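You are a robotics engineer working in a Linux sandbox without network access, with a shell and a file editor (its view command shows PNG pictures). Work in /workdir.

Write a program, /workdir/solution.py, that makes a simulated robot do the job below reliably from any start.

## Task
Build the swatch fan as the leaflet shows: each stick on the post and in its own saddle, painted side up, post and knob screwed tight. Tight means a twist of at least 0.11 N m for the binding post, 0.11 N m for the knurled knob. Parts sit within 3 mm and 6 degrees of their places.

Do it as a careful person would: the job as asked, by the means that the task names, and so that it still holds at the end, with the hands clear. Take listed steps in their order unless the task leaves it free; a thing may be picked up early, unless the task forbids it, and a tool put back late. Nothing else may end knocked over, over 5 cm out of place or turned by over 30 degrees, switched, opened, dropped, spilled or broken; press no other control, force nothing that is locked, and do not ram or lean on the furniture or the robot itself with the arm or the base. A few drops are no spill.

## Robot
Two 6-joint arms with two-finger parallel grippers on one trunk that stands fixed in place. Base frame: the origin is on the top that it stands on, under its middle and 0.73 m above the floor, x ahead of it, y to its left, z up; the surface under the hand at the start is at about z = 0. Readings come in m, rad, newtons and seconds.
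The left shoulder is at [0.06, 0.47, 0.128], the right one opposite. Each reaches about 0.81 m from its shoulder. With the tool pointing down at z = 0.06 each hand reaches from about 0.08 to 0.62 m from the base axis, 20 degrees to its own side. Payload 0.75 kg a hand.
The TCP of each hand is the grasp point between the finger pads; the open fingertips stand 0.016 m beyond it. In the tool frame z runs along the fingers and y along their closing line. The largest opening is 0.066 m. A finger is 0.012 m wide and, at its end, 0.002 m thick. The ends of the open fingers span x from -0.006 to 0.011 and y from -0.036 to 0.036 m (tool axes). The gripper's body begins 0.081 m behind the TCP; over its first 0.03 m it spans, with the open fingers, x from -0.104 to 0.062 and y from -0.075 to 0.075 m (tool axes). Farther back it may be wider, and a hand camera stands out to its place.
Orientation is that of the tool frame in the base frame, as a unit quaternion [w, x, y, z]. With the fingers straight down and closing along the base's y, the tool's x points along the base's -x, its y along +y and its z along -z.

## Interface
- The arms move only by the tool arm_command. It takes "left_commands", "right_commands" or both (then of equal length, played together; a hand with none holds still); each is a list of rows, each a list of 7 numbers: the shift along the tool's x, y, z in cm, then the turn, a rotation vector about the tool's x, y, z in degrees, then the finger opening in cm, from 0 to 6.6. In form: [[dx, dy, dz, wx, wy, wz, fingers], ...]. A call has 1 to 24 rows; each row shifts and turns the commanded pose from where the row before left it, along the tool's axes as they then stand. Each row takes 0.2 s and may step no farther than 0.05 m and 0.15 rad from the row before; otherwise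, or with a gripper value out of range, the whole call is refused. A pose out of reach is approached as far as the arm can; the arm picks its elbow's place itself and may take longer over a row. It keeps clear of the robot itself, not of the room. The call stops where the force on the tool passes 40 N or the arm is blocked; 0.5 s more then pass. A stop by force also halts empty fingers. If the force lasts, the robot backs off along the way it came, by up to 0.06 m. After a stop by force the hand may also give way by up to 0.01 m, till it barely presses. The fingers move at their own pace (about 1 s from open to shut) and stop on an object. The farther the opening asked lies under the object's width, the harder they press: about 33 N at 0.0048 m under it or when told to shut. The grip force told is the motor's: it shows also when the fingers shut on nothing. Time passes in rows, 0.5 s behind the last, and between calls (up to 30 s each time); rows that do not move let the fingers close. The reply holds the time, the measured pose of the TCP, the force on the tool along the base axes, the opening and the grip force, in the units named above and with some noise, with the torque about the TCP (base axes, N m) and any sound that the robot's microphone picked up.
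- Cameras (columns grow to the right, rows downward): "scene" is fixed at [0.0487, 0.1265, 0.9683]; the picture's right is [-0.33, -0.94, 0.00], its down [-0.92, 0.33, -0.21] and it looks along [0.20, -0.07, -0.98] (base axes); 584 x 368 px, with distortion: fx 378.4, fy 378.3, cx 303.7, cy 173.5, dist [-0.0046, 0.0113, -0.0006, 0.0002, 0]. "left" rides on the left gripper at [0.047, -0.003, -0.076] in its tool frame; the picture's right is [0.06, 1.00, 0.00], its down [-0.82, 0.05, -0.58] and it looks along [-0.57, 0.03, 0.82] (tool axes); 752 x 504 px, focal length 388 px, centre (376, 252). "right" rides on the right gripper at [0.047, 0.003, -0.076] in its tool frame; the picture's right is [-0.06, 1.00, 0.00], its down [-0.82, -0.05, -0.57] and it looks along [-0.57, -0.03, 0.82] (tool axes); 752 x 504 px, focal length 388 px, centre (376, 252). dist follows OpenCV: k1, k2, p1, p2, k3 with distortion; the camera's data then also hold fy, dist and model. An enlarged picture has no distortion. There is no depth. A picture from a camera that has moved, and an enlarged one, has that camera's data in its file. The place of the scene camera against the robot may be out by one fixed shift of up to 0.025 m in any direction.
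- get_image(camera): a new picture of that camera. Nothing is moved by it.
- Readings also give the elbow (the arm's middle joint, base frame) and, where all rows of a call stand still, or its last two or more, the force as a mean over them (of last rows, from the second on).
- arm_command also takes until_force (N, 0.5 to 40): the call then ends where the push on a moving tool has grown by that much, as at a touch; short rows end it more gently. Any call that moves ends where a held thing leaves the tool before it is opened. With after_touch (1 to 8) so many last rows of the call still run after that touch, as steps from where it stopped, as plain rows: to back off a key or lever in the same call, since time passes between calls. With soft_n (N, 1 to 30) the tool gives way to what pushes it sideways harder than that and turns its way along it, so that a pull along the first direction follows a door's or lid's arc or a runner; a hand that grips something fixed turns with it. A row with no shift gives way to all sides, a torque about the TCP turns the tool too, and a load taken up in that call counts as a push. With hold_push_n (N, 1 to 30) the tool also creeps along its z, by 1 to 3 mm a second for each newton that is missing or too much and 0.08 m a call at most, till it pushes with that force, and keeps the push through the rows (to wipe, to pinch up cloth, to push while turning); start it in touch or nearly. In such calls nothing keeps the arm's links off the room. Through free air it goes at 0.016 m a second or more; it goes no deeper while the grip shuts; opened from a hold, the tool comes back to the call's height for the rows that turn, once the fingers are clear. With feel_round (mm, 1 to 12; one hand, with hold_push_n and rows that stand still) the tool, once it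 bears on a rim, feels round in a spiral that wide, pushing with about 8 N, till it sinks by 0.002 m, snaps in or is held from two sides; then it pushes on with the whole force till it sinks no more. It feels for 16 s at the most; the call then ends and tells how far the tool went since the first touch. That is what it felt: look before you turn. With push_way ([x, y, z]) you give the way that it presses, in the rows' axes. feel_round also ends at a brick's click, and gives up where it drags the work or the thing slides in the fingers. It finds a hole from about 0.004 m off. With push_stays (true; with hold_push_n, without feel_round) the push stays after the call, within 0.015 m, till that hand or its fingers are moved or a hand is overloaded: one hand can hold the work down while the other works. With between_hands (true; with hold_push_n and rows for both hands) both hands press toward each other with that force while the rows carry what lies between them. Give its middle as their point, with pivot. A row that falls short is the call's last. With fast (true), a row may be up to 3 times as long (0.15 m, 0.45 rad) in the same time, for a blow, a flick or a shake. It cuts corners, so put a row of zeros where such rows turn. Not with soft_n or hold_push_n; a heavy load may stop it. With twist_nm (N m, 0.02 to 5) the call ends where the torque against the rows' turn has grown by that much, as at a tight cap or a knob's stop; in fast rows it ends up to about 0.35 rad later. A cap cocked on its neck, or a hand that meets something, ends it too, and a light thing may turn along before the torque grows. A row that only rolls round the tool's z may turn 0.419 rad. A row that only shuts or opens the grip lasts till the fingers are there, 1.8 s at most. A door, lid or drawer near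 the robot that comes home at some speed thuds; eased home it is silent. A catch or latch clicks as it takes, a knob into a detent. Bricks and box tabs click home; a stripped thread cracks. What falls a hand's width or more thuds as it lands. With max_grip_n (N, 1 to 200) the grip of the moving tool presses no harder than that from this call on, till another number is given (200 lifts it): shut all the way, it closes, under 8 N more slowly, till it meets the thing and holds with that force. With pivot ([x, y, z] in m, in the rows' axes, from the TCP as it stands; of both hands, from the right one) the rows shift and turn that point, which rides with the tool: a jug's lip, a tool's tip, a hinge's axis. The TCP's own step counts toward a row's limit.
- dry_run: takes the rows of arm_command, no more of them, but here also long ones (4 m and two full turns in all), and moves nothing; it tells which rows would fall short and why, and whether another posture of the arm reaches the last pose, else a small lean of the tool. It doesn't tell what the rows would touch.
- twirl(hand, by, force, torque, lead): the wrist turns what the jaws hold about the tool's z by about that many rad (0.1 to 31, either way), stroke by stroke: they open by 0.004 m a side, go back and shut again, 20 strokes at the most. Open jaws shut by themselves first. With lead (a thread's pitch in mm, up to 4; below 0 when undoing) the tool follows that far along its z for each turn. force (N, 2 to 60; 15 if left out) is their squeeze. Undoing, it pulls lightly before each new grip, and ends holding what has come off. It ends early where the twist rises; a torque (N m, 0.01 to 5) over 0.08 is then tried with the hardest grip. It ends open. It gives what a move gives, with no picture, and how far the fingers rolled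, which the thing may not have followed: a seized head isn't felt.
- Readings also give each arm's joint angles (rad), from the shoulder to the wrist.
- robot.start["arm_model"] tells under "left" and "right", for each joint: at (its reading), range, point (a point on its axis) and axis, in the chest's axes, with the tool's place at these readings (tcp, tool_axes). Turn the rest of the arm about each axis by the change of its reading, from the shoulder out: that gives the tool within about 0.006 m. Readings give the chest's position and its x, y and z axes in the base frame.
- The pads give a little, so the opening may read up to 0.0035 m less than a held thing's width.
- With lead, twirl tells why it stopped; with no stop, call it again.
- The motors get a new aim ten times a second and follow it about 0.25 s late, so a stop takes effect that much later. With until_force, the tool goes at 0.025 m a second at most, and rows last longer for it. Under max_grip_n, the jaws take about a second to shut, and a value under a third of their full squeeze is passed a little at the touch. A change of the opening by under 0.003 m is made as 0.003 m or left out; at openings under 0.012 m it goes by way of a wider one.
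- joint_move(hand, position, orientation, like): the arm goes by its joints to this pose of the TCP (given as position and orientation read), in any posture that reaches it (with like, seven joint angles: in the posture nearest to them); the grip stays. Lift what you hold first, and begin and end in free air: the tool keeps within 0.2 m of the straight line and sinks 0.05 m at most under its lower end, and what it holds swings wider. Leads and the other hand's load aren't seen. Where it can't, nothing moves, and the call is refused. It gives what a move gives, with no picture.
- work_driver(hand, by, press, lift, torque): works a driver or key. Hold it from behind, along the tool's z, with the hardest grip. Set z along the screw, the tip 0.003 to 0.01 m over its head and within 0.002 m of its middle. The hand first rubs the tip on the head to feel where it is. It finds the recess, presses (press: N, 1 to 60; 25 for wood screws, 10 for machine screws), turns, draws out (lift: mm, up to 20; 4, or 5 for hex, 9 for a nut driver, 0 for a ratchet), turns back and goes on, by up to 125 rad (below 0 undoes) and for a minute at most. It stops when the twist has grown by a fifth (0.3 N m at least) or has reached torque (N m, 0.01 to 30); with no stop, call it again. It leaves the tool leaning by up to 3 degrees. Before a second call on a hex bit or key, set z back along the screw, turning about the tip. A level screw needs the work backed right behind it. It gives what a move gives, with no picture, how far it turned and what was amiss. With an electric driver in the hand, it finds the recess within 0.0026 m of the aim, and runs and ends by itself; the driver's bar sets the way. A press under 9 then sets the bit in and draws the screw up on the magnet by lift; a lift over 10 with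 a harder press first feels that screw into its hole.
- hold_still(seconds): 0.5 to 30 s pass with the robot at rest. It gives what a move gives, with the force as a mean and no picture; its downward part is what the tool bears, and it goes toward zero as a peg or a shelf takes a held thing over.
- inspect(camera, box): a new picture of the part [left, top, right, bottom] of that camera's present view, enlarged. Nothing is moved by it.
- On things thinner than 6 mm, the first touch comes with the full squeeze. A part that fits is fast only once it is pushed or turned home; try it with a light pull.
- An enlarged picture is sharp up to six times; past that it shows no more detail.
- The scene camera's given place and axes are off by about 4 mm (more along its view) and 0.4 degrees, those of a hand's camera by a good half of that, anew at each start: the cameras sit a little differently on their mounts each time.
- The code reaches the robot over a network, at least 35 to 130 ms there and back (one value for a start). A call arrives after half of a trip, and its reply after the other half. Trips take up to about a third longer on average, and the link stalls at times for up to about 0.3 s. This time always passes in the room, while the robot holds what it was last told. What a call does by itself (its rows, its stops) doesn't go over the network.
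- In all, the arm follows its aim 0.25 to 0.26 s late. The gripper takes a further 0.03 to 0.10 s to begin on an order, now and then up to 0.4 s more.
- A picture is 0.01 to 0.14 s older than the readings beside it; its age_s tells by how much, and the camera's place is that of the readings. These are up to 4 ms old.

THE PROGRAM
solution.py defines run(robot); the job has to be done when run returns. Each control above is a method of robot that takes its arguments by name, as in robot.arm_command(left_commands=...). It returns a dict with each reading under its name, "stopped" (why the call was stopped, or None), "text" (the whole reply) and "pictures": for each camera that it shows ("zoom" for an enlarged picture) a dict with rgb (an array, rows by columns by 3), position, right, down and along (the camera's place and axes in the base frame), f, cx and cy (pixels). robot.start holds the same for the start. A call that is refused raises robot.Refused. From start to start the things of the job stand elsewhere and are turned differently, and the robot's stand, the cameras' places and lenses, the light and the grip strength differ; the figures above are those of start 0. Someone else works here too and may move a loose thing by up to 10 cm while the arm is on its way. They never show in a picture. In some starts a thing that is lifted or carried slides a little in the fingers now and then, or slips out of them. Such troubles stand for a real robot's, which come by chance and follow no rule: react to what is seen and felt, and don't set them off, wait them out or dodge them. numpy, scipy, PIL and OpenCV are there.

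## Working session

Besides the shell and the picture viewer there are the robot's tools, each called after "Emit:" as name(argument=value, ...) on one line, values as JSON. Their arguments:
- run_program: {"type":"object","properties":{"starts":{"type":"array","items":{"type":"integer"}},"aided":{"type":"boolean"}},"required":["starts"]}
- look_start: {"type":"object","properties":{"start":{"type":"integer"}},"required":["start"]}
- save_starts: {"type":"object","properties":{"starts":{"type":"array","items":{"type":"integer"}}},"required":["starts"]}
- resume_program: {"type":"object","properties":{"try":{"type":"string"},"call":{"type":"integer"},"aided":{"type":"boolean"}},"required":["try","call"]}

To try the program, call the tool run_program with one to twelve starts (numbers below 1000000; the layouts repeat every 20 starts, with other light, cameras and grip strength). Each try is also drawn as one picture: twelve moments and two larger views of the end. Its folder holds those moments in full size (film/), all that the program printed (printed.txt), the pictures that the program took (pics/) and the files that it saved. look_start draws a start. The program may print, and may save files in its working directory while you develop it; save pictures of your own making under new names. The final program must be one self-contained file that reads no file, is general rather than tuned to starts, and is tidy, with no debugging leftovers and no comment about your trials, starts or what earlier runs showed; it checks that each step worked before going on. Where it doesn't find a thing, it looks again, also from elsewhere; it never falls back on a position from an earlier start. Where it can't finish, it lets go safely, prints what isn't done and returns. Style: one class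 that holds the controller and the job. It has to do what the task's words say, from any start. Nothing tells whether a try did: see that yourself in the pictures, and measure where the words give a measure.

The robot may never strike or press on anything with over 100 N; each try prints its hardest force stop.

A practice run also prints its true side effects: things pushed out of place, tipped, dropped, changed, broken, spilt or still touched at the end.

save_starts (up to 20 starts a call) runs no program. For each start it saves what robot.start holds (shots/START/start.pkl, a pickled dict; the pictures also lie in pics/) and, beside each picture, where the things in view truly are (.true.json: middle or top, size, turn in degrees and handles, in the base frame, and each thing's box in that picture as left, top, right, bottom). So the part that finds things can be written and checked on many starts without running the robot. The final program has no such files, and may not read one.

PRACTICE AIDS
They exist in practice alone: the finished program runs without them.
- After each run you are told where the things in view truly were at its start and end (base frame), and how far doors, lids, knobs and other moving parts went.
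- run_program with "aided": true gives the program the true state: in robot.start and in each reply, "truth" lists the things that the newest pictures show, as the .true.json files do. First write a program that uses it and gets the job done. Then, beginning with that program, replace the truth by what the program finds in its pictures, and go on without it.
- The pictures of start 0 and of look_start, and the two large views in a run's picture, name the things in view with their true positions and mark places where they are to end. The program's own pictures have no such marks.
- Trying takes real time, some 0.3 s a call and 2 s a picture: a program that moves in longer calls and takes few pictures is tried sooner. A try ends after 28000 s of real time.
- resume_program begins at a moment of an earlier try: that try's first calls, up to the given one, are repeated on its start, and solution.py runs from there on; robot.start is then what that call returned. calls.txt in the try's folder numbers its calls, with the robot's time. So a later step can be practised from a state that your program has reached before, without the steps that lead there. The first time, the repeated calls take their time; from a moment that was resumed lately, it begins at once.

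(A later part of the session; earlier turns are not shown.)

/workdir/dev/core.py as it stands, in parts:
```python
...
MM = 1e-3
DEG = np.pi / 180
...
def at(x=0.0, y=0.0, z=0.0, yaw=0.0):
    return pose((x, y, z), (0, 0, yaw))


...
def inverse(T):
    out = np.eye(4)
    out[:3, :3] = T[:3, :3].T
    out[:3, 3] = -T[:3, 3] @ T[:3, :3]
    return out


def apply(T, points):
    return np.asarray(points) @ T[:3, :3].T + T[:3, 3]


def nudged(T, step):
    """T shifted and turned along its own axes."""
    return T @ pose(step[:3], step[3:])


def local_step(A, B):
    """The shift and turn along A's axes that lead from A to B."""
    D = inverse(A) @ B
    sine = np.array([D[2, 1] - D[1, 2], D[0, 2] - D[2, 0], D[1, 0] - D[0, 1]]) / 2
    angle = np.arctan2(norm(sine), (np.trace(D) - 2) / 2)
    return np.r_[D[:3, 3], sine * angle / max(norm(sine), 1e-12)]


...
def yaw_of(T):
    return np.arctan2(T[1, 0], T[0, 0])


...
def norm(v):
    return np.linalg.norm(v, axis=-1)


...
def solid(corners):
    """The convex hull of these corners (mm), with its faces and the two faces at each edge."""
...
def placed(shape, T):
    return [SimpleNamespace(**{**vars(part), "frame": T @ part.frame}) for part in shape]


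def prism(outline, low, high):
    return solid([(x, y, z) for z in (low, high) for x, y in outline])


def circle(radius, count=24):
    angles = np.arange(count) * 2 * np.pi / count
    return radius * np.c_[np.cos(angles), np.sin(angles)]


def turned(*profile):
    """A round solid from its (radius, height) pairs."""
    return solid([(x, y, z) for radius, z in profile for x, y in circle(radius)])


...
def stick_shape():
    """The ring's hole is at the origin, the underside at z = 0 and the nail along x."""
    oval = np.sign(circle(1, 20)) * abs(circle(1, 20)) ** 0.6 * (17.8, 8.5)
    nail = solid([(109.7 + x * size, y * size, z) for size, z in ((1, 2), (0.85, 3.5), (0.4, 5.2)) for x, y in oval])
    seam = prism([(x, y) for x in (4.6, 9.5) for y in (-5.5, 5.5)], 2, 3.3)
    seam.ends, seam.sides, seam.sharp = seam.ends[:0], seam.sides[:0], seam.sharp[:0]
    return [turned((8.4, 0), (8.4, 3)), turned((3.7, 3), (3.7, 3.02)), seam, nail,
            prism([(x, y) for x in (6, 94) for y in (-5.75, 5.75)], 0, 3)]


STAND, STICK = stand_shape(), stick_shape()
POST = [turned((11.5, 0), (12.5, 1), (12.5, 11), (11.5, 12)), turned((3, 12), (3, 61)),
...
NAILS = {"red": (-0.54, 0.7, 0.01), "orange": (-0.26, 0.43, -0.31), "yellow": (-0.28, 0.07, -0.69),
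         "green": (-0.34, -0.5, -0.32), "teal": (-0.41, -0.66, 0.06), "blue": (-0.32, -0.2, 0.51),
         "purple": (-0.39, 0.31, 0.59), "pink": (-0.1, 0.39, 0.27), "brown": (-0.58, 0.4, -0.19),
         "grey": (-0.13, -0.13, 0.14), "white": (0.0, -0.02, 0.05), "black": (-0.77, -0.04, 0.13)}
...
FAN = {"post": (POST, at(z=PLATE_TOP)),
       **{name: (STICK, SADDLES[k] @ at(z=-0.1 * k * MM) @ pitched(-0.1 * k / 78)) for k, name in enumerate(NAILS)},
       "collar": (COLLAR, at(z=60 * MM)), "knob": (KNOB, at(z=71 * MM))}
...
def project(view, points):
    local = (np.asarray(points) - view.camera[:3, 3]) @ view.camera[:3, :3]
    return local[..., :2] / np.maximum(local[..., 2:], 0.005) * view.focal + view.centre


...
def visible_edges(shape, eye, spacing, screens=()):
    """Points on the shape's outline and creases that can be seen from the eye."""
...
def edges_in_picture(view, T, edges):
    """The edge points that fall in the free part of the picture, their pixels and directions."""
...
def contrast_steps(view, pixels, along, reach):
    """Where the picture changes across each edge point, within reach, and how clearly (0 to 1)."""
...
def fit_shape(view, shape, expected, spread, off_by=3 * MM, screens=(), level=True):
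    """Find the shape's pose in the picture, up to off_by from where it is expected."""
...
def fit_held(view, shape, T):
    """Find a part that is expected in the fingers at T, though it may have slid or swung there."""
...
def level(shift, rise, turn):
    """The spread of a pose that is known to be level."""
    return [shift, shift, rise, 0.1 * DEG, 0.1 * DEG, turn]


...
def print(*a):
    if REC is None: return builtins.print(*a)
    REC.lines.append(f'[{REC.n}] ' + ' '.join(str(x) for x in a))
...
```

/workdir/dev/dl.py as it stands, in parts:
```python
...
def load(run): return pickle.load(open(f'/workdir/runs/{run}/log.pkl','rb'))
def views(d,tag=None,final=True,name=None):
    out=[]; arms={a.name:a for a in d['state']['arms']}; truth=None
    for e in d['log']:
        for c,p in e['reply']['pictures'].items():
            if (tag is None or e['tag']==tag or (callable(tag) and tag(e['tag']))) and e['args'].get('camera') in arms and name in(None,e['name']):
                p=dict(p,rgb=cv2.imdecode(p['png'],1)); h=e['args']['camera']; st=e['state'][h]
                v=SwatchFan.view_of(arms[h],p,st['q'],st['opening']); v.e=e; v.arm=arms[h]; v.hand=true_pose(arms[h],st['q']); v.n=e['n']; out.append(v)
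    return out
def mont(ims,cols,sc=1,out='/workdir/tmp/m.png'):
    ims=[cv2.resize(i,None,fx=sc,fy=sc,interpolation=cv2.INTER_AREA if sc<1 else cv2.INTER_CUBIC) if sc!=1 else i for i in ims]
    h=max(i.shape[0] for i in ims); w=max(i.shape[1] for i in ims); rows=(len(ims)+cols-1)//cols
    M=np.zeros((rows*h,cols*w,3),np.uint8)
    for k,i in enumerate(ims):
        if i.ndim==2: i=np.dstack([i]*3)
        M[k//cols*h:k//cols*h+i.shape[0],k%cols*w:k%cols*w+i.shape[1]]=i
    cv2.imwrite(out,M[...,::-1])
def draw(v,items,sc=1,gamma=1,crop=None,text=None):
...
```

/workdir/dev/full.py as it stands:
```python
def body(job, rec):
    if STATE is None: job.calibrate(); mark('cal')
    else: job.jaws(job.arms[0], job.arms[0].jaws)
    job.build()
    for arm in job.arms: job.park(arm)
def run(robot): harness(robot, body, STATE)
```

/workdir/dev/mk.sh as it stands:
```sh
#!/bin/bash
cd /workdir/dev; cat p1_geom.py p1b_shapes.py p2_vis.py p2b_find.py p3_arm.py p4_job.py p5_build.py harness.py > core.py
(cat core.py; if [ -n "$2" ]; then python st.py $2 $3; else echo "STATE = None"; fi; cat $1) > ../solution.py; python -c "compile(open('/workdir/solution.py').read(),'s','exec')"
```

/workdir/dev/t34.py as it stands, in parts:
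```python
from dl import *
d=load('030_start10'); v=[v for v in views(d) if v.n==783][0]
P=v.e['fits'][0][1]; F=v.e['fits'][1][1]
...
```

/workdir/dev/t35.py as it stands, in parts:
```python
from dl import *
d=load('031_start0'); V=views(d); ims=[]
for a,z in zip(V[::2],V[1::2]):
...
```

View /workdir/tmp/m.png

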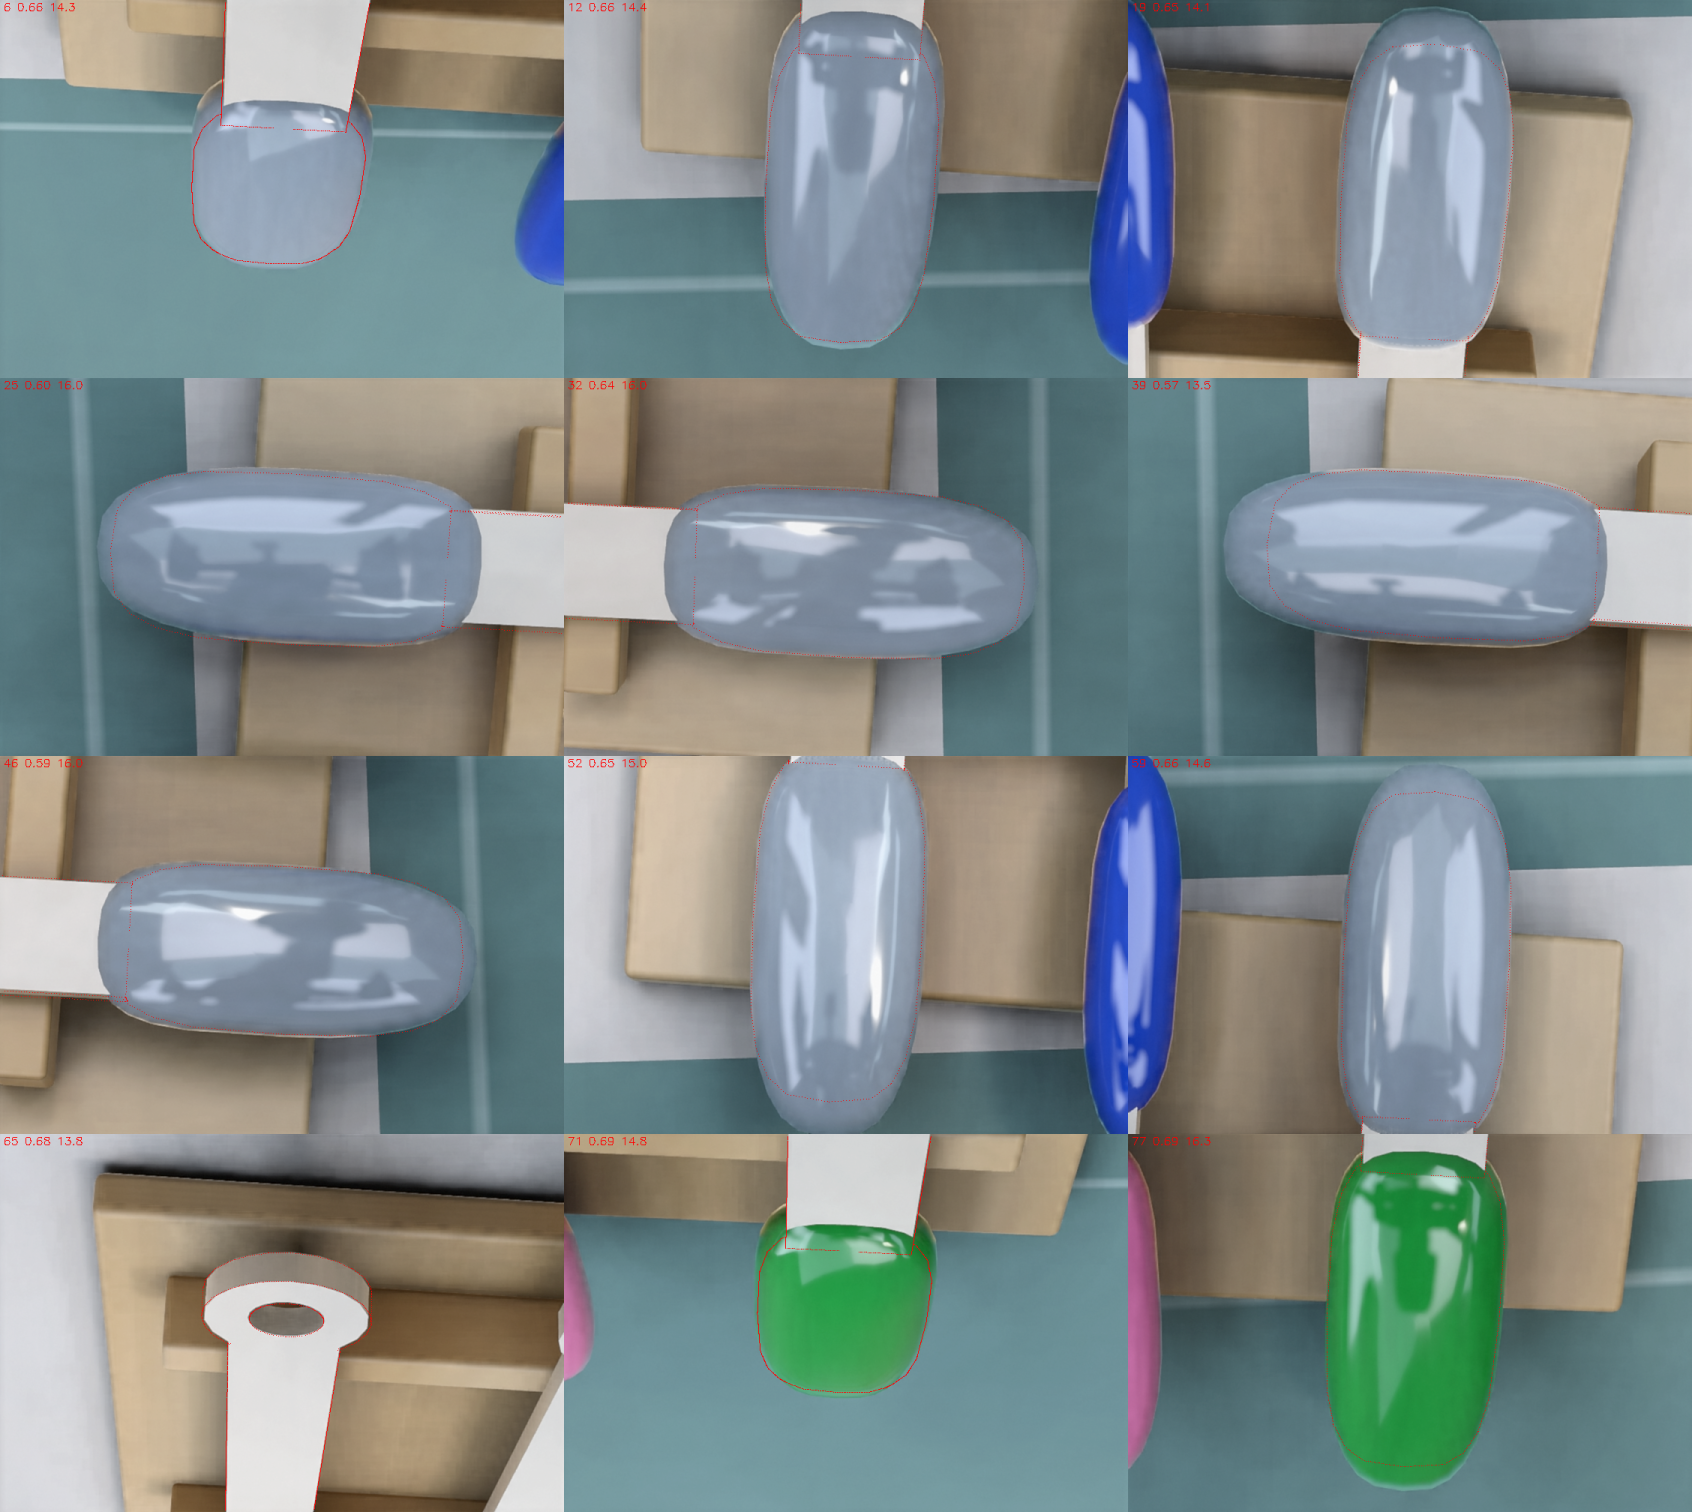

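```bash
cd /workdir/dev && cat > t36.py <<'EOF'
from dl import *
import core
from scipy.sparse import lil_matrix
def shape(p):
    R,h,w,x0,x1,W,xm,e0,e1,z0,z1,s1,z2,s2,c2=p
    u=circle(1,24); e=np.where(u[:,:1]>0,e1,e0); o=np.sign(u)*abs(u)**e*np.c_[np.where(u[:,0]>0,x1-xm,xm-x0),np.full(24,W)]
    nail=solid([(c+x*s,y*s,z) for s,z,c in((1,z0,xm),(s1,z1,xm),(s2,z2,c2)) for x,y in o])
    nail.sharp[:]=False
    seam=prism([(x,y) for x in(4.6,9.5) for y in(-w+.25,w-.25)],2,3.3); seam.ends,seam.sides,seam.sharp=seam.ends[:0],seam.sides[:0],seam.sharp[:0]
    return [turned((R,0),(R,3)),turned((h,3),(h,3.02)),seam,nail,prism([(x,y) for x in(6,x0+1.5) for y in(-w,w)],0,3)]
p=np.array([8.4,3.7,5.75,89.5,127.6,8.6,104,0.5,0.8,1.5,3.5,0.92,5.2,0.5,104])
sig=np.array([.3,.3,.3,2,.5,.5,3,.2,.2,1,.5,.05,.3,.15,4])
items=[]
d=load('031_start0'); V=views(d); G=[]
for a,z in zip(V[::2],V[1::2]):
    f=fit_shape(a,STICK,a.e['fits'][0][1],level(5*MM,4*MM,4*DEG),10*MM); G.append((a,z,f.T))
for k in range(len(G)):
    a,z,T=G[k]; same=[g[2] for g in G if norm(g[0].e['fits'][0][1][:3,3]-a.e['fits'][0][1][:3,3])<0.01]
    m=np.mean([t[:3,3] for t in same],0); items.append(dict(v=[a,z],T=T,prior=at(m[0],m[1],15*MM,yaw_of(T)),sp=np.array([1.2,1.2,.8,.3,.3,1])*U))
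for r in ('030_start1','030_start2','030_start7','030_start13','030_start14'):
    d=load(r); V=views(d)
    pv=[v for k,v in enumerate(V) if len(v.e.get('fits',[]))==2 and v.e['fits'][0][0] in NAILS and v.source[2]>0.05]
    for v in pv[::2]:
        n,T=v.e['fits'][0]; built,F=v.e['fits'][1]
        scr=[s for m in built+[n] if m!='post' for s in placed(*FAN[m])]
        F=fit_shape(v,STAND+placed(*FAN['post']),F,[4*MM]*3+[.4*DEG]*2+[2*DEG],2*MM,placed(scr,F)).T
        items.append(dict(v=[v],T=T,prior=F@FAN[n][1],sp=np.array([.5,.5,.3,.5,.25,.6])*U,scr=placed(placed(*FAN['post']),F)))
print(len(items))
def model(S,v,T,scr,sp):
    back=inverse(T); pp=norm(T[:3,3]-v.camera[:3,3])/388
    return visible_edges(S,apply(back,v.camera[:3,3]),sp*pp,placed(scr,back))
p0=p.copy()
for it,width in enumerate((2.5,1.5,1,1,.7,.7,.7)):
    S=shape(p); Ss=[shape(p+0.05*sig*a) for a in np.eye(len(p))]
    H=np.diag(1/sig**2); g=-(p-p0)/sig**2; back=[]; sc=[]
    for I in items:
        Js,Jp,rs,ws=[],[],[],[]
        for v in I['v']:
            z=v.focal/388; T=I['T']; scr=I.get('scr',[])
            pts,pix,al=edges_in_picture(v,T,model(S,v,T,scr,3 if z<2 else 1))
            if len(pts)<8: continue
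            if z>2 and not hasattr(v,'sm'): v.smooth=cv2.GaussianBlur(v.smooth,(0,0),1.0); v.sm=1
            ac,off,cl=contrast_steps(v,pix,al,int(2.5*width*z**.7+2))
            sh=cl*np.exp(-.5*(off/(width*z**.7))**2); tot=sh.sum(1); r=(sh*off).sum(1)/(tot+1e-9); tr=tot/(tot+.3); sc.append(tr.mean())
            Jp.append(np.stack([((project(v,apply(nudged(T,1e-5*a),pts))-pix)*ac).sum(1) for a in np.eye(6)],1)/1e-5)
            def near(S2):
                P=project(v,apply(T,model(S2,v,T,scr,.5/z**.5)[0])); dd,i=cKDTree(P).query(pix); return ((P[i]-pix)*ac).sum(1)
            b=near(S); J=np.stack([np.clip(near(S2)-b,-.8*z,.8*z) for S2 in Ss],1)/(0.05*sig); Js.append(J); rs.append(r); ws.append(tr/(0.6*z**.7)**2/4)
        Js,Jp,rs,ws=map(np.concatenate,(Js,Jp,rs,ws)); K=np.diag(1/I['sp']**2)
        A=(Jp.T*ws)@Jp+K; B=(Jp.T*ws)@Js; c=(Jp.T*ws)@rs-K@local_step(I['prior'],I['T'])
        H+=(Js.T*ws)@Js-B.T@np.linalg.solve(A,B); g+=(Js.T*ws)@rs-B.T@np.linalg.solve(A,c); back.append((A,B,c))
    dp=np.linalg.solve(H,g); p=p+dp
    for I,(A,B,c) in zip(items,back): I['T']=nudged(I['T'],np.linalg.solve(A,c-B@dp))
    print(it,round(np.mean(sc),3),p,np.mean([local_step(I['prior'],I['T'])/U for I in items[:18]],0),np.mean([local_step(I['prior'],I['T'])/U for I in items[18:]],0),flush=True)
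S=shape(p); mont([draw(I['v'][1],[(S,I['T'])],1,.8) for I in items[:12]],3,.75)
EOF
time timeout 570 python t36.py
```

```text
48Traceback (most recent call last):
  File "/workdir/dev/t36.py", line 54, in <module>
    print(it,round(np.mean(sc),3),p,np.mean([local_step(I['prior'],I['T'])/U for I in items[:18]],0),np.mean([local_step(I['prior'],I['T'])/U for I in items[18:]],0),flush=True)
    ~~~~~^^^^^^^^^^^^^^^^^^^^^^^^^^^^^^^^^^^^^^^^^^^^^^^^^^^^^^^^^^^^^^^^^^^^^^^^^^^^^^^^^^^^^^^^^^^^^^^^^^^^^^^^^^^^^^^^^^^^^^^^^^^^^^^^^^^^^^^^^^^^^^^^^^^^^^^^^^^^^^^^^^^^^^^^
TypeError: print() got an unexpected keyword argument 'flush'

real	0m23.265s
user	0m25.223s
sys	0m2.924s
```

View /workdir/tmp/m.png

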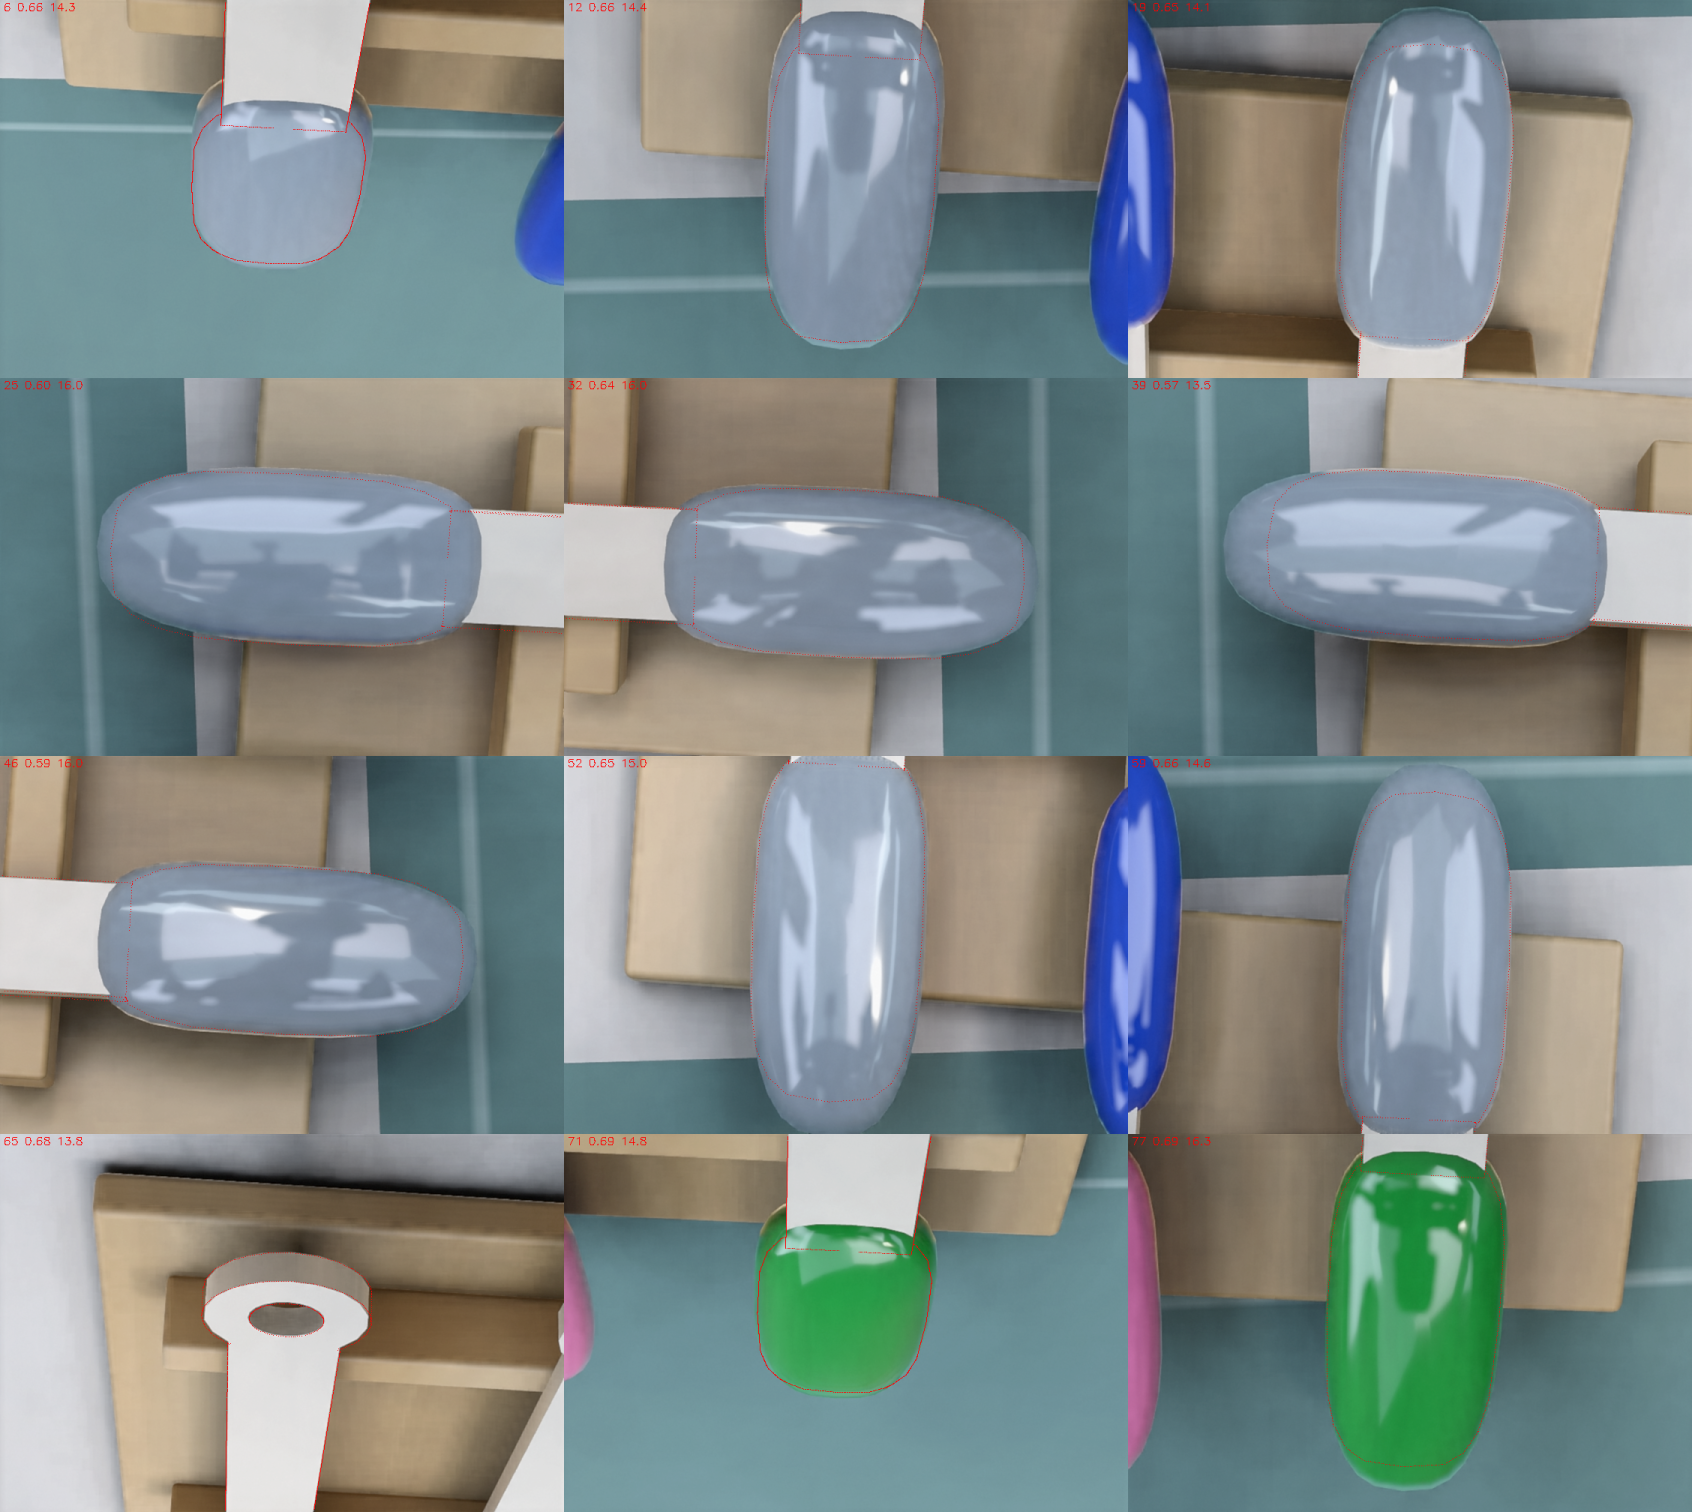

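```bash
cd /workdir/dev && sed -i 's/,flush=True//' t36.py && sed -i 's/enumerate((2.5,1.5,1,1,.7,.7,.7))/enumerate((3,2.5,2,1.5,1,1,.7,.7,.7,.7))/' t36.py && time timeout 570 python -u t36.py
```

```text
48
0 0.718 [  8.35   3.59   5.78  90.03 127.63   8.44 107.04   0.61   0.73   1.35   3.53   0.93   5.24   0.55 104.  ] [-0.27 -0.07  0.12 -0.   -0.33  0.05] [-0.32  0.06  0.03  0.03 -0.41 -0.01]
1 0.724 [  8.29   3.57   5.76  90.27 127.63   8.49 108.53   0.61   0.73   1.44   3.53   0.93   5.2    0.55 104.  ] [-0.26 -0.06  0.4   0.01 -0.45  0.05] [-0.37  0.05  0.09  0.03 -0.43 -0.01]
2 0.715 [  8.24   3.57   5.72  90.35 127.66   8.52 109.04   0.6    0.74   1.52   3.54   0.93   5.2    0.5  104.  ] [-0.18 -0.05  0.71  0.   -0.47  0.05] [-0.4   0.05  0.11  0.02 -0.41 -0.01]
3 0.7 [  8.2    3.62   5.69  90.32 127.7    8.54 109.19   0.57   0.74   1.6    3.57   0.93   5.2    0.5  104.  ] [-0.04 -0.04  0.95  0.01 -0.41  0.04] [-0.39  0.05  0.11  0.   -0.37 -0.01]
4 0.674 [  8.15   3.68   5.67  90.21 127.72   8.56 109.12   0.55   0.74   1.62   3.61   0.93   5.2    0.52 103.53] [ 0.17 -0.01  1.07  0.   -0.31  0.03] [-0.37  0.05  0.11 -0.01 -0.33 -0.01]
5 0.679 [  8.13   3.7    5.67  90.15 127.75   8.57 109.09   0.54   0.74   1.61   3.63   0.94   5.2    0.5  104.  ] [ 0.36  0.    1.22  0.01 -0.27  0.03] [-0.36  0.06  0.11 -0.02 -0.3  -0.02]
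6 0.657 [  8.1    3.73   5.67  90.09 127.79   8.58 108.98   0.54   0.74   1.6    3.64   0.94   5.2    0.5  104.  ] [ 0.53  0.01  1.28  0.01 -0.21  0.02] [-0.34  0.06  0.1  -0.02 -0.27 -0.02]
7 0.66 [  8.09   3.74   5.67  90.05 127.82   8.58 108.71   0.54   0.74   1.58   3.67   0.94   5.2    0.5  104.  ] [ 0.65  0.02  1.34  0.01 -0.19  0.02] [-0.34  0.06  0.1  -0.02 -0.25 -0.02]
8 0.664 [  8.09   3.74   5.66  90.02 127.87   8.58 108.55   0.54   0.74   1.59   3.67   0.94   5.2    0.5  104.  ] [ 0.75  0.02  1.39  0.01 -0.18  0.02] [-0.34  0.06  0.1  -0.03 -0.25 -0.02]
9 0.668 [  8.08   3.74   5.66  89.99 127.92   8.58 108.33   0.54   0.73   1.6    3.66   0.94   5.2    0.5  104.  ] [ 0.84  0.02  1.45  0.01 -0.18  0.02] [-0.34  0.06  0.1  -0.02 -0.25 -0.02]
real	0m54.168s
user	1m28.109s
sys	0m2.396s
```

View /workdir/tmp/m.png

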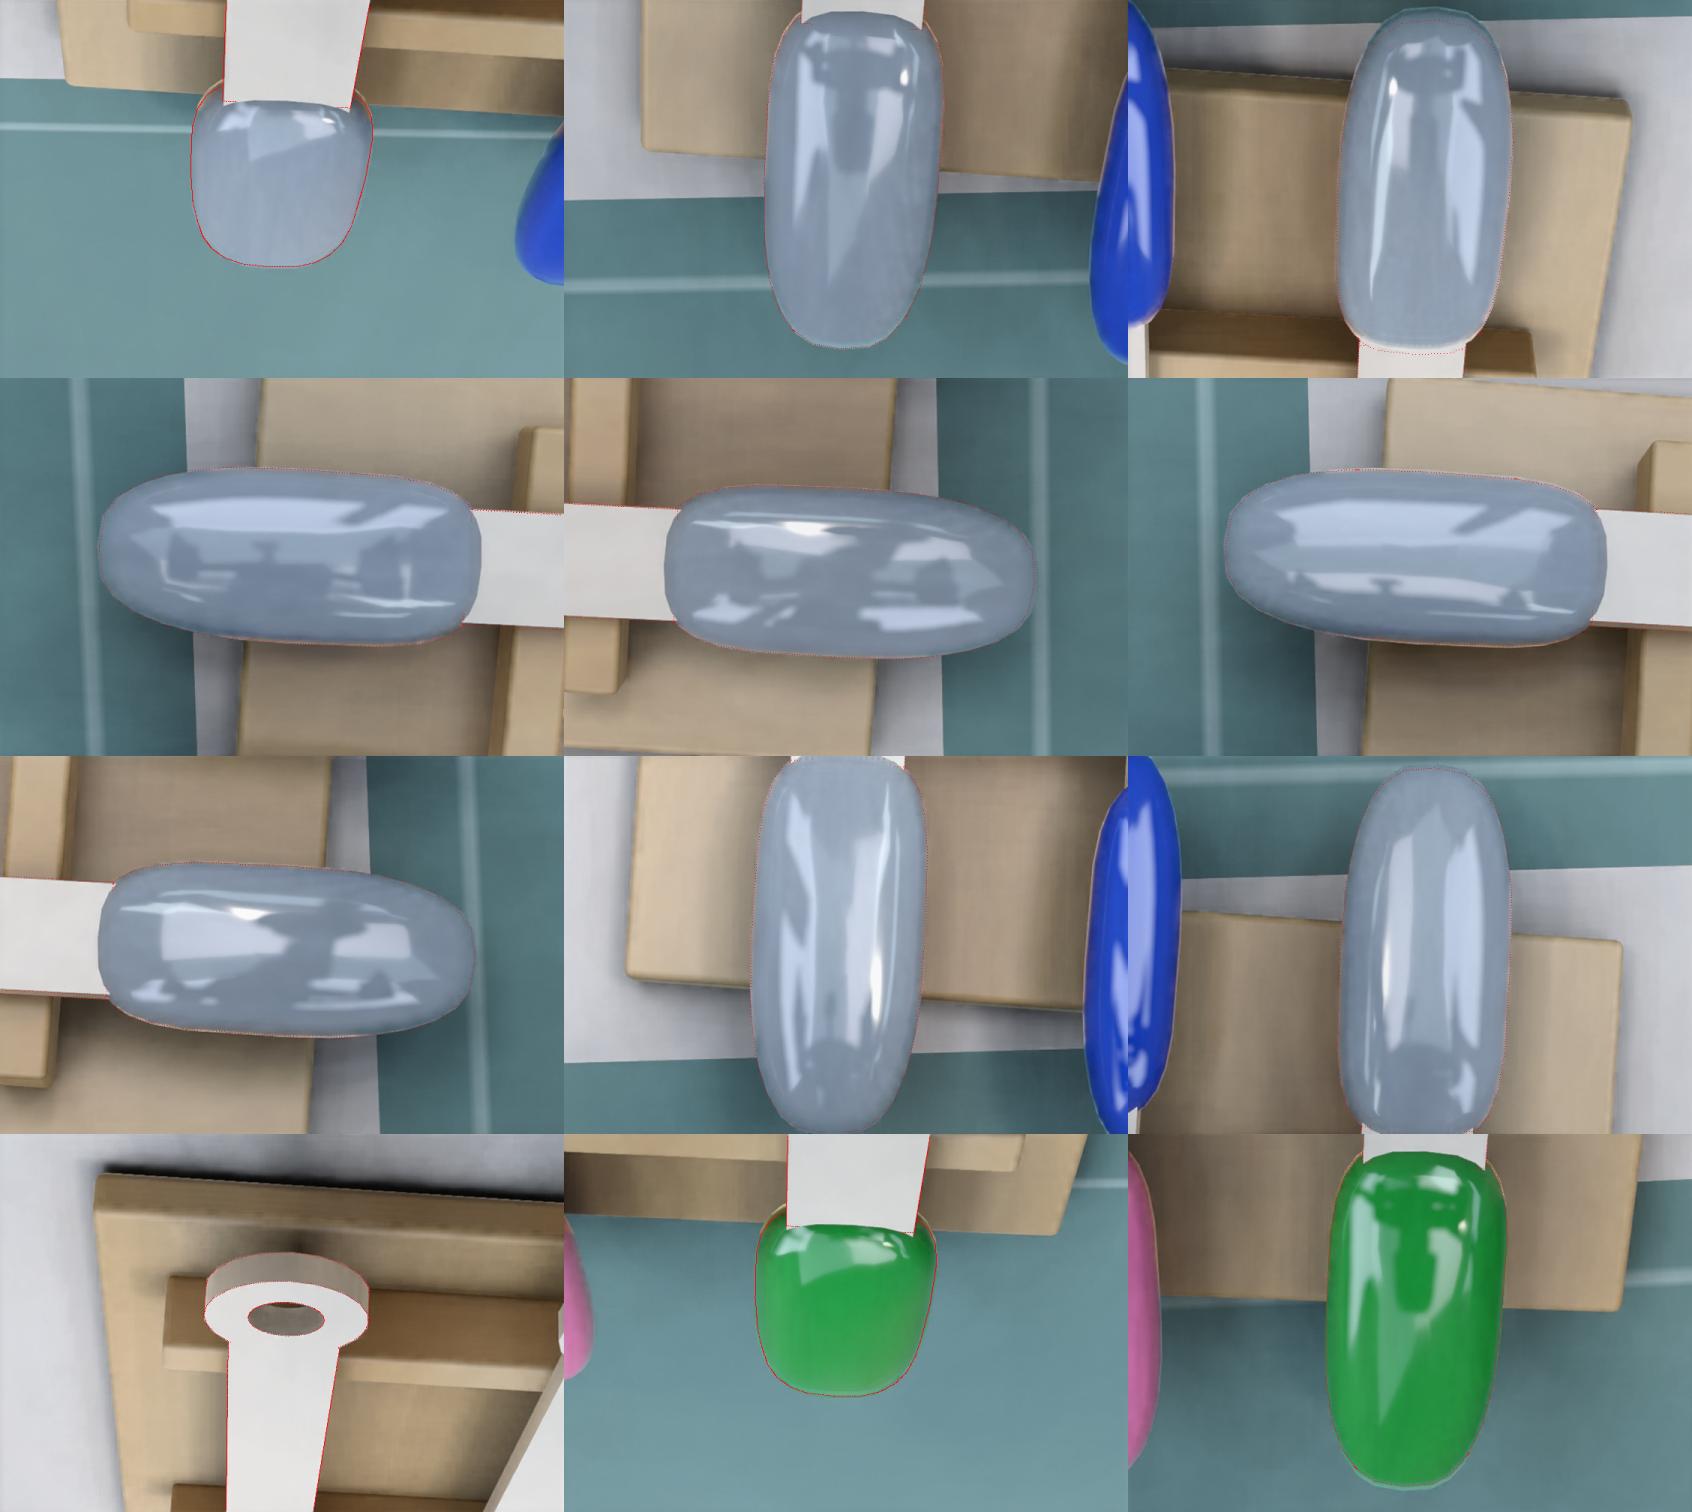

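```bash
cd /workdir/dev && python - <<'EOF'
s=open('p1_geom.py').read()
a=s.index('    oval = np.sign'); b=s.index('STAND, STICK =')
s=s[:a]+'''    oval = np.array([np.sign((x, y)) * abs(np.array((x, y))) ** (0.73 if x > 0 else 0.54) for x, y in circle(1)]) * (19, 8.6)
    nail = solid([(middle + x * size, y * size, z) for middle, size, z in ((109, 1, 1.6), (109, 0.94, 3.7), (104, 0.5, 5.2))
                  for x, y in oval])
    nail.sharp[:] = False
    seam = prism([(x, y) for x in (4.6, 9.5) for y in (-5.4, 5.4)], 2, 3.3)
    seam.ends, seam.sides, seam.sharp = seam.ends[:0], seam.sides[:0], seam.sharp[:0]
    return [turned((8.1, 0), (8.1, 3)), turned((3.74, 3), (3.74, 3.02)), seam, nail,
            prism([(x, y) for x in (6, 91.5) for y in (-5.66, 5.66)], 0, 3)]


'''+s[b:]
open('p1_geom.py','w').write(s)
EOF
./mk.sh full.py; cat > t37.py <<'EOF'
from dl import *
import core
rows=[]
for r in sys.argv[1:]:
    d=load(r); L=d['log']
    for v in views(d):
        F=v.e.get('fits',[])
        if len(F)!=2 or F[0][0] not in NAILS: continue
        n,T=F[0]; built,S=F[1]; old=local_step(S,T)/U
        held=v.source[2]<0.03
        kind='place' if not held else 'tip' if 77.3<old[2]<78.9 else 'ledge' if 67.5<old[2]<71 else 'shank' if old[2]<65 else None
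        if kind is None: continue
        P=fit_held(v,STICK,T); P=fit_held(v,STICK,P.T)
        sh=STAND+[s for m in built for s in placed(*FAN[m])]
        G=fit_shape(v,sh,S,[4*MM]*3+[.4*DEG]*2+[2*DEG],2*MM,placed(STICK,P.T))
        turn=at(yaw=yaw_of(FAN[n][1])); way=np.sign((inverse(T)@v.camera)[0,3]*-1)
        ref=G.T@turn@at(z={'tip':.08,'ledge':.071}.get(kind,FAN[n][1][2,3]))
        o=local_step(S@turn@at(z={'tip':.08,'ledge':.071}.get(kind,FAN[n][1][2,3])),T)/U; m=local_step(ref,P.T)/U
        rows.append((r[-7:],v.arm.name[0],kind,way,*o[:3],*m[:3],m[4],P.score,G.score))
import itertools
key=lambda x:(x[2],x[3],x[0],x[1])
for k,g in itertools.groupby(sorted(rows,key=key),key):
    X=np.array([x[4:] for x in g]); print(*k,len(X),'old',X[:,:3].mean(0),'new',X[:,3:].mean(0),'sd',X[:,3:6].std(0))
EOF
(python t37.py 030_start1 030_start2 030_start7 030_start10 > /tmp/a.txt & python t37.py 030_start13 030_start14 030_start18 > /tmp/b.txt; wait); cat /tmp/a.txt /tmp/b.txt | sort -s -k1,2 | sed 's/  */ /g'
```

```text
ledge -1.0 _start1 r 4 old [-1.35 0.33 -2.3 ] new [-1.33 0.32 -2.23 -0.11 0.62 0.47] sd [0.04 0.05 0.04]
ledge 1.0 _start1 l 5 old [ 0.78 -0.32 -1.11] new [ 0.78 -0.3 -1.1 -1.28 0.52 0.63] sd [0.32 0.51 0.58]
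ledge 1.0 _start1 r 1 old [ 0.76 -0.78 -0.86] new [ 0.74 -0.75 -0.9 0.24 0.59 0.54] sd [0. 0. 0.]
ledge 1.0 _start7 r 4 old [ 1.33 -0.05 -2.23] new [ 1.32 -0.02 -2.25 -1.4 0.62 0.6 ] sd [0.22 0.42 0.1 ]
ledge 1.0 start10 l 4 old [ 0.68 -0.26 -1.43] new [ 0.7 -0.27 -1.5 -1.16 0.55 0.64] sd [0.41 0.88 0.72]
ledge 1.0 start10 r 12 old [ 0.66 -0.02 -2.59] new [ 0.55 -0.02 -2.66 -1.06 0.68 0.5 ] sd [0.25 0.39 0.18]
ledge 1.0 start13 l 1 old [ 1.01 -0.3 -1.01] new [ 1.02 -0.32 -1. -0.32 0.58 0.59] sd [0. 0. 0.]
ledge 1.0 start13 r 1 old [ 1.16 -0.96 -1.25] new [ 1.19 -1.01 -1.07 -0.58 0.56 0.51] sd [0. 0. 0.]
ledge 1.0 start14 l 6 old [ 1.35 0.22 -1.99] new [ 1.36 0.2 -2.01 -0.94 0.56 0.62] sd [0.57 0.77 0.27]
ledge 1.0 start14 r 4 old [-0.07 0.57 -1.15] new [-0.16 0.59 -1.04 0.69 0.63 0.51] sd [0.04 0.01 0.1 ]
ledge 1.0 start18 l 9 old [ 1.46 0.42 -1.47] new [ 1.5 0.41 -1.5 -1.47 0.56 0.62] sd [0.32 0.59 0.09]
place -1.0 _start1 l 1 old [-0.32 0.45 -1.07] new [-0.69 0.48 -1.94 -0.53 0.64 0.59] sd [0. 0. 0.]
place -1.0 _start1 r 1 old [-0.31 0.02 -0.78] new [-0.55 0.07 -1.77 0.17 0.53 0.53] sd [0. 0. 0.]
place -1.0 _start2 r 1 old [-0.55 0.03 -0.73] new [-0.95 0.06 -1.75 -0.22 0.64 0.61] sd [0. 0. 0.]
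place -1.0 _start7 l 1 old [-0.34 0.21 -0.77] new [-0.63 0.22 -1.43 0.42 0.66 0.62] sd [0. 0. 0.]
place -1.0 start13 r 1 old [ 0.38 -0.29 -0.91] new [ 0.21 -0.33 -1.8 -0.15 0.59 0.49] sd [0. 0. 0.]
place 1.0 _start1 l 4 old [ 0.08 -0.24 -0.64] new [ 0.45 -0.25 -1.63 -1.38 0.62 0.58] sd [0.29 0.35 0.33]
place 1.0 _start1 r 6 old [ 0.17 0.1 -0.21] new [ 0.36 0.1 -0.71 -0.91 0.62 0.59] sd [0.47 0.44 0.29]
place 1.0 _start2 l 6 old [-0.11 0. -0.18] new [-0.05 0.02 -0.45 -0.94 0.58 0.52] sd [0.27 0.41 0.4 ]
place 1.0 _start2 r 5 old [-0. 0.08 -0.75] new [ 0.37 0.09 -1.88 -1.56 0.64 0.58] sd [0.43 0.34 0.46]
place 1.0 _start7 l 5 old [ 0.15 0.03 -0.68] new [ 0.65 0.07 -1.74 -1.36 0.63 0.59] sd [0.38 0.5 0.23]
place 1.0 _start7 r 6 old [ 0.05 0.15 -0.76] new [ 0.46 0.11 -1.85 -1.1 0.67 0.62] sd [0.46 0.21 0.34]
place 1.0 start10 l 5 old [-0.22 0.04 -0.98] new [ 0.18 0.07 -1.88 -1.35 0.64 0.59] sd [0.2 0.26 0.32]
place 1.0 start10 r 6 old [-0.07 -0.12 -0.78] new [ 0.37 -0.18 -1.89 -1.35 0.65 0.6 ] sd [0.3 0.35 0.18]
place 1.0 start13 l 6 old [-0.16 0.02 -0.84] new [ 0.25 0.04 -2.07 -1.52 0.64 0.59] sd [0.3 0.35 0.26]
place 1.0 start13 r 5 old [ 0.02 0.34 -0.54] new [ 0.27 0.35 -1.26 -1.05 0.64 0.57] sd [0.58 0.26 0.4 ]
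place 1.0 start14 l 9 old [-0.2 -0.04 -0.87] new [ 0.22 -0.04 -1.89 -1.46 0.65 0.59] sd [0.4 0.32 0.19]
place 1.0 start14 r 3 old [ 0.02 -0.25 -0.8 ] new [ 0.58 -0.31 -1.94 -1.19 0.64 0.62] sd [0.16 0.19 0.16]
place 1.0 start18 l 10 old [ 0.07 0.1 -0.66] new [ 0.44 0.12 -1.43 -1.21 0.63 0.59] sd [0.37 0.36 0.2 ]
place 1.0 start18 r 2 old [ 0.61 -0.03 -0.26] new [ 1.01 -0.06 -1.06 -0.94 0.65 0.62] sd [0.32 0.06 0.01]
shank -1.0 _start1 l 1 old [-0.59 0.6 4.53] new [-0.56 0.63 4.68 2.43 0.64 0.57] sd [0. 0. 0.]
shank -1.0 _start1 r 1 old [-1.11 0.04 4.61] new [-1.07 0.03 4.67 -0.13 0.6 0.47] sd [0. 0. 0.]
shank -1.0 _start2 r 1 old [-0.66 0.61 6.3 ] new [-0.48 0.58 6.95 0.49 0.6 0.57] sd [0. 0. 0.]
shank -1.0 _start7 l 1 old [-0.59 0.14 4.86] new [-0.71 0.24 4.97 3.15 0.68 0.62] sd [0. 0. 0.]
shank -1.0 start13 r 1 old [ 0.29 -0.33 4.57] new [ 0.28 -0.31 4.46 -0.51 0.64 0.45] sd [0. 0. 0.]
shank 1.0 _start1 l 4 old [ 0.69 -0.17 3.07] new [ 0.72 -0.15 3.04 -1.63 0.58 0.57] sd [0.46 0.23 2.32]
shank 1.0 _start1 r 6 old [ 0.91 -0.05 4.41] new [ 0.69 -0.05 4.51 -1.5 0.61 0.57] sd [0.49 0.31 1.59]
shank 1.0 _start2 l 6 old [ 0.21 -0.17 4.88] new [-0.01 -0.18 5.34 -0.95 0.56 0.51] sd [0.29 0.33 0.88]
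shank 1.0 _start2 r 5 old [1.27 0.14 4.88] new [ 0.69 0.15 4.78 -1.63 0.62 0.57] sd [0.24 0.38 1.22]
shank 1.0 _start7 l 5 old [1.17 0.08 4.5 ] new [ 1.04 0.09 4.4 -2.63 0.64 0.58] sd [0.28 0.2 0.82]
shank 1.0 _start7 r 6 old [0.59 0.3 4.07] new [ 0.48 0.3 4.01 -2.3 0.62 0.6 ] sd [0.62 0.36 0.88]
shank 1.0 start10 l 5 old [ 0.82 -0.03 3.55] new [ 0.89 -0.03 3.45 -0.7 0.63 0.57] sd [0.23 0.32 0.72]
shank 1.0 start10 r 6 old [ 1.14 -0.26 4.39] new [ 0.76 -0.29 4.01 -3.73 0.62 0.58] sd [0.19 0.35 2.16]
shank 1.0 start13 l 6 old [ 0.94 -0.02 2.93] new [ 0.99 -0.02 2.78 -0.87 0.62 0.56] sd [0.32 0.4 0.68]
shank 1.0 start13 r 5 old [0.65 0.12 4.36] new [ 0.56 0.12 4.5 -0.15 0.62 0.57] sd [0.58 0.27 0.69]
shank 1.0 start14 l 9 old [ 0.72 -0.28 3.57] new [ 0.72 -0.27 3.55 -0.26 0.63 0.57] sd [0.27 0.28 1.75]
shank 1.0 start14 r 3 old [ 0.59 -0.39 4.08] new [ 0.55 -0.41 4.13 -0.2 0.59 0.6 ] sd [0.19 0.15 0.88]
shank 1.0 start18 l 10 old [0.95 0.01 4.67] new [ 0.73 -0. 4.71 -1.74 0.61 0.57] sd [0.38 0.48 1.65]
shank 1.0 start18 r 2 old [1.13 0.02 2.84] new [ 1.05 0.01 2.9 -0.31 0.58 0.58] sd [0.57 0.14 2.77]
tip -1.0 _start2 r 1 old [ 1.27 1.14 -1.63] new [ 1.26 1.17 -1.64 -0.31 0.62 0.63] sd [0. 0. 0.]
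tip 1.0 _start1 l 10 old [-0.16 -0.2 -2.11] new [-0.17 -0.19 -2.13 0.01 0.51 0.62] sd [0.37 0.43 0.33]
tip 1.0 _start1 r 1 old [-0.78 0.47 -1.59] new [-0.7 0.48 -1.77 -0.24 0.61 0.6 ] sd [0. 0. 0.]
tip 1.0 _start2 l 11 old [-0.61 0.08 -1.89] new [-0.59 0.1 -1.97 -0.08 0.52 0.54] sd [0.34 0.76 0.49]
tip 1.0 _start2 r 4 old [ 0.02 0.28 -2.05] new [ 0.04 0.27 -2.09 -0.08 0.57 0.52] sd [0.13 0.59 0.49]
tip 1.0 _start7 l 10 old [ 0.16 -0.37 -2.15] new [ 0.19 -0.37 -2.18 -0.3 0.6 0.57] sd [0.67 0.44 0.18]
tip 1.0 _start7 r 4 old [-0.66 0.25 -2.08] new [-0.62 0.26 -2.11 -0.02 0.6 0.6 ] sd [0.67 0.02 0.06]
tip 1.0 start10 l 1 old [-0.1 -0.01 -2.5 ] new [-0.12 -0.02 -2.51 -0.02 0.55 0.63] sd [0. 0. 0.]
tip 1.0 start10 r 1 old [-0.36 0.04 -2.37] new [-0.33 0.03 -2.41 -0.21 0.58 0.64] sd [0. 0. 0.]
tip 1.0 start13 r 21 old [-0.18 0.44 -1.95] new [-0.18 0.43 -1.97 -0.09 0.67 0.47] sd [0.48 0.16 0.17]
tip 1.0 start14 l 5 old [-0.2 -0.5 -2.38] new [-0.19 -0.51 -2.44 -0.09 0.64 0.64] sd [0.24 0.29 0.15]
tip 1.0 start18 l 5 old [ 0.23 -0.05 -2.34] new [ 0.26 -0.05 -2.36 -0.22 0.61 0.59] sd [0.44 0.19 0.32]
tip 1.0 start18 r 1 old [ 0.32 -0.06 -1.18] new [ 0.35 -0.07 -1.22 0.08 0.56 0.62] sd [0. 0. 0.]Traceback (most recent call last):
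  File "<stdin>", line 2, in <module>
ValueError: substring not found
```

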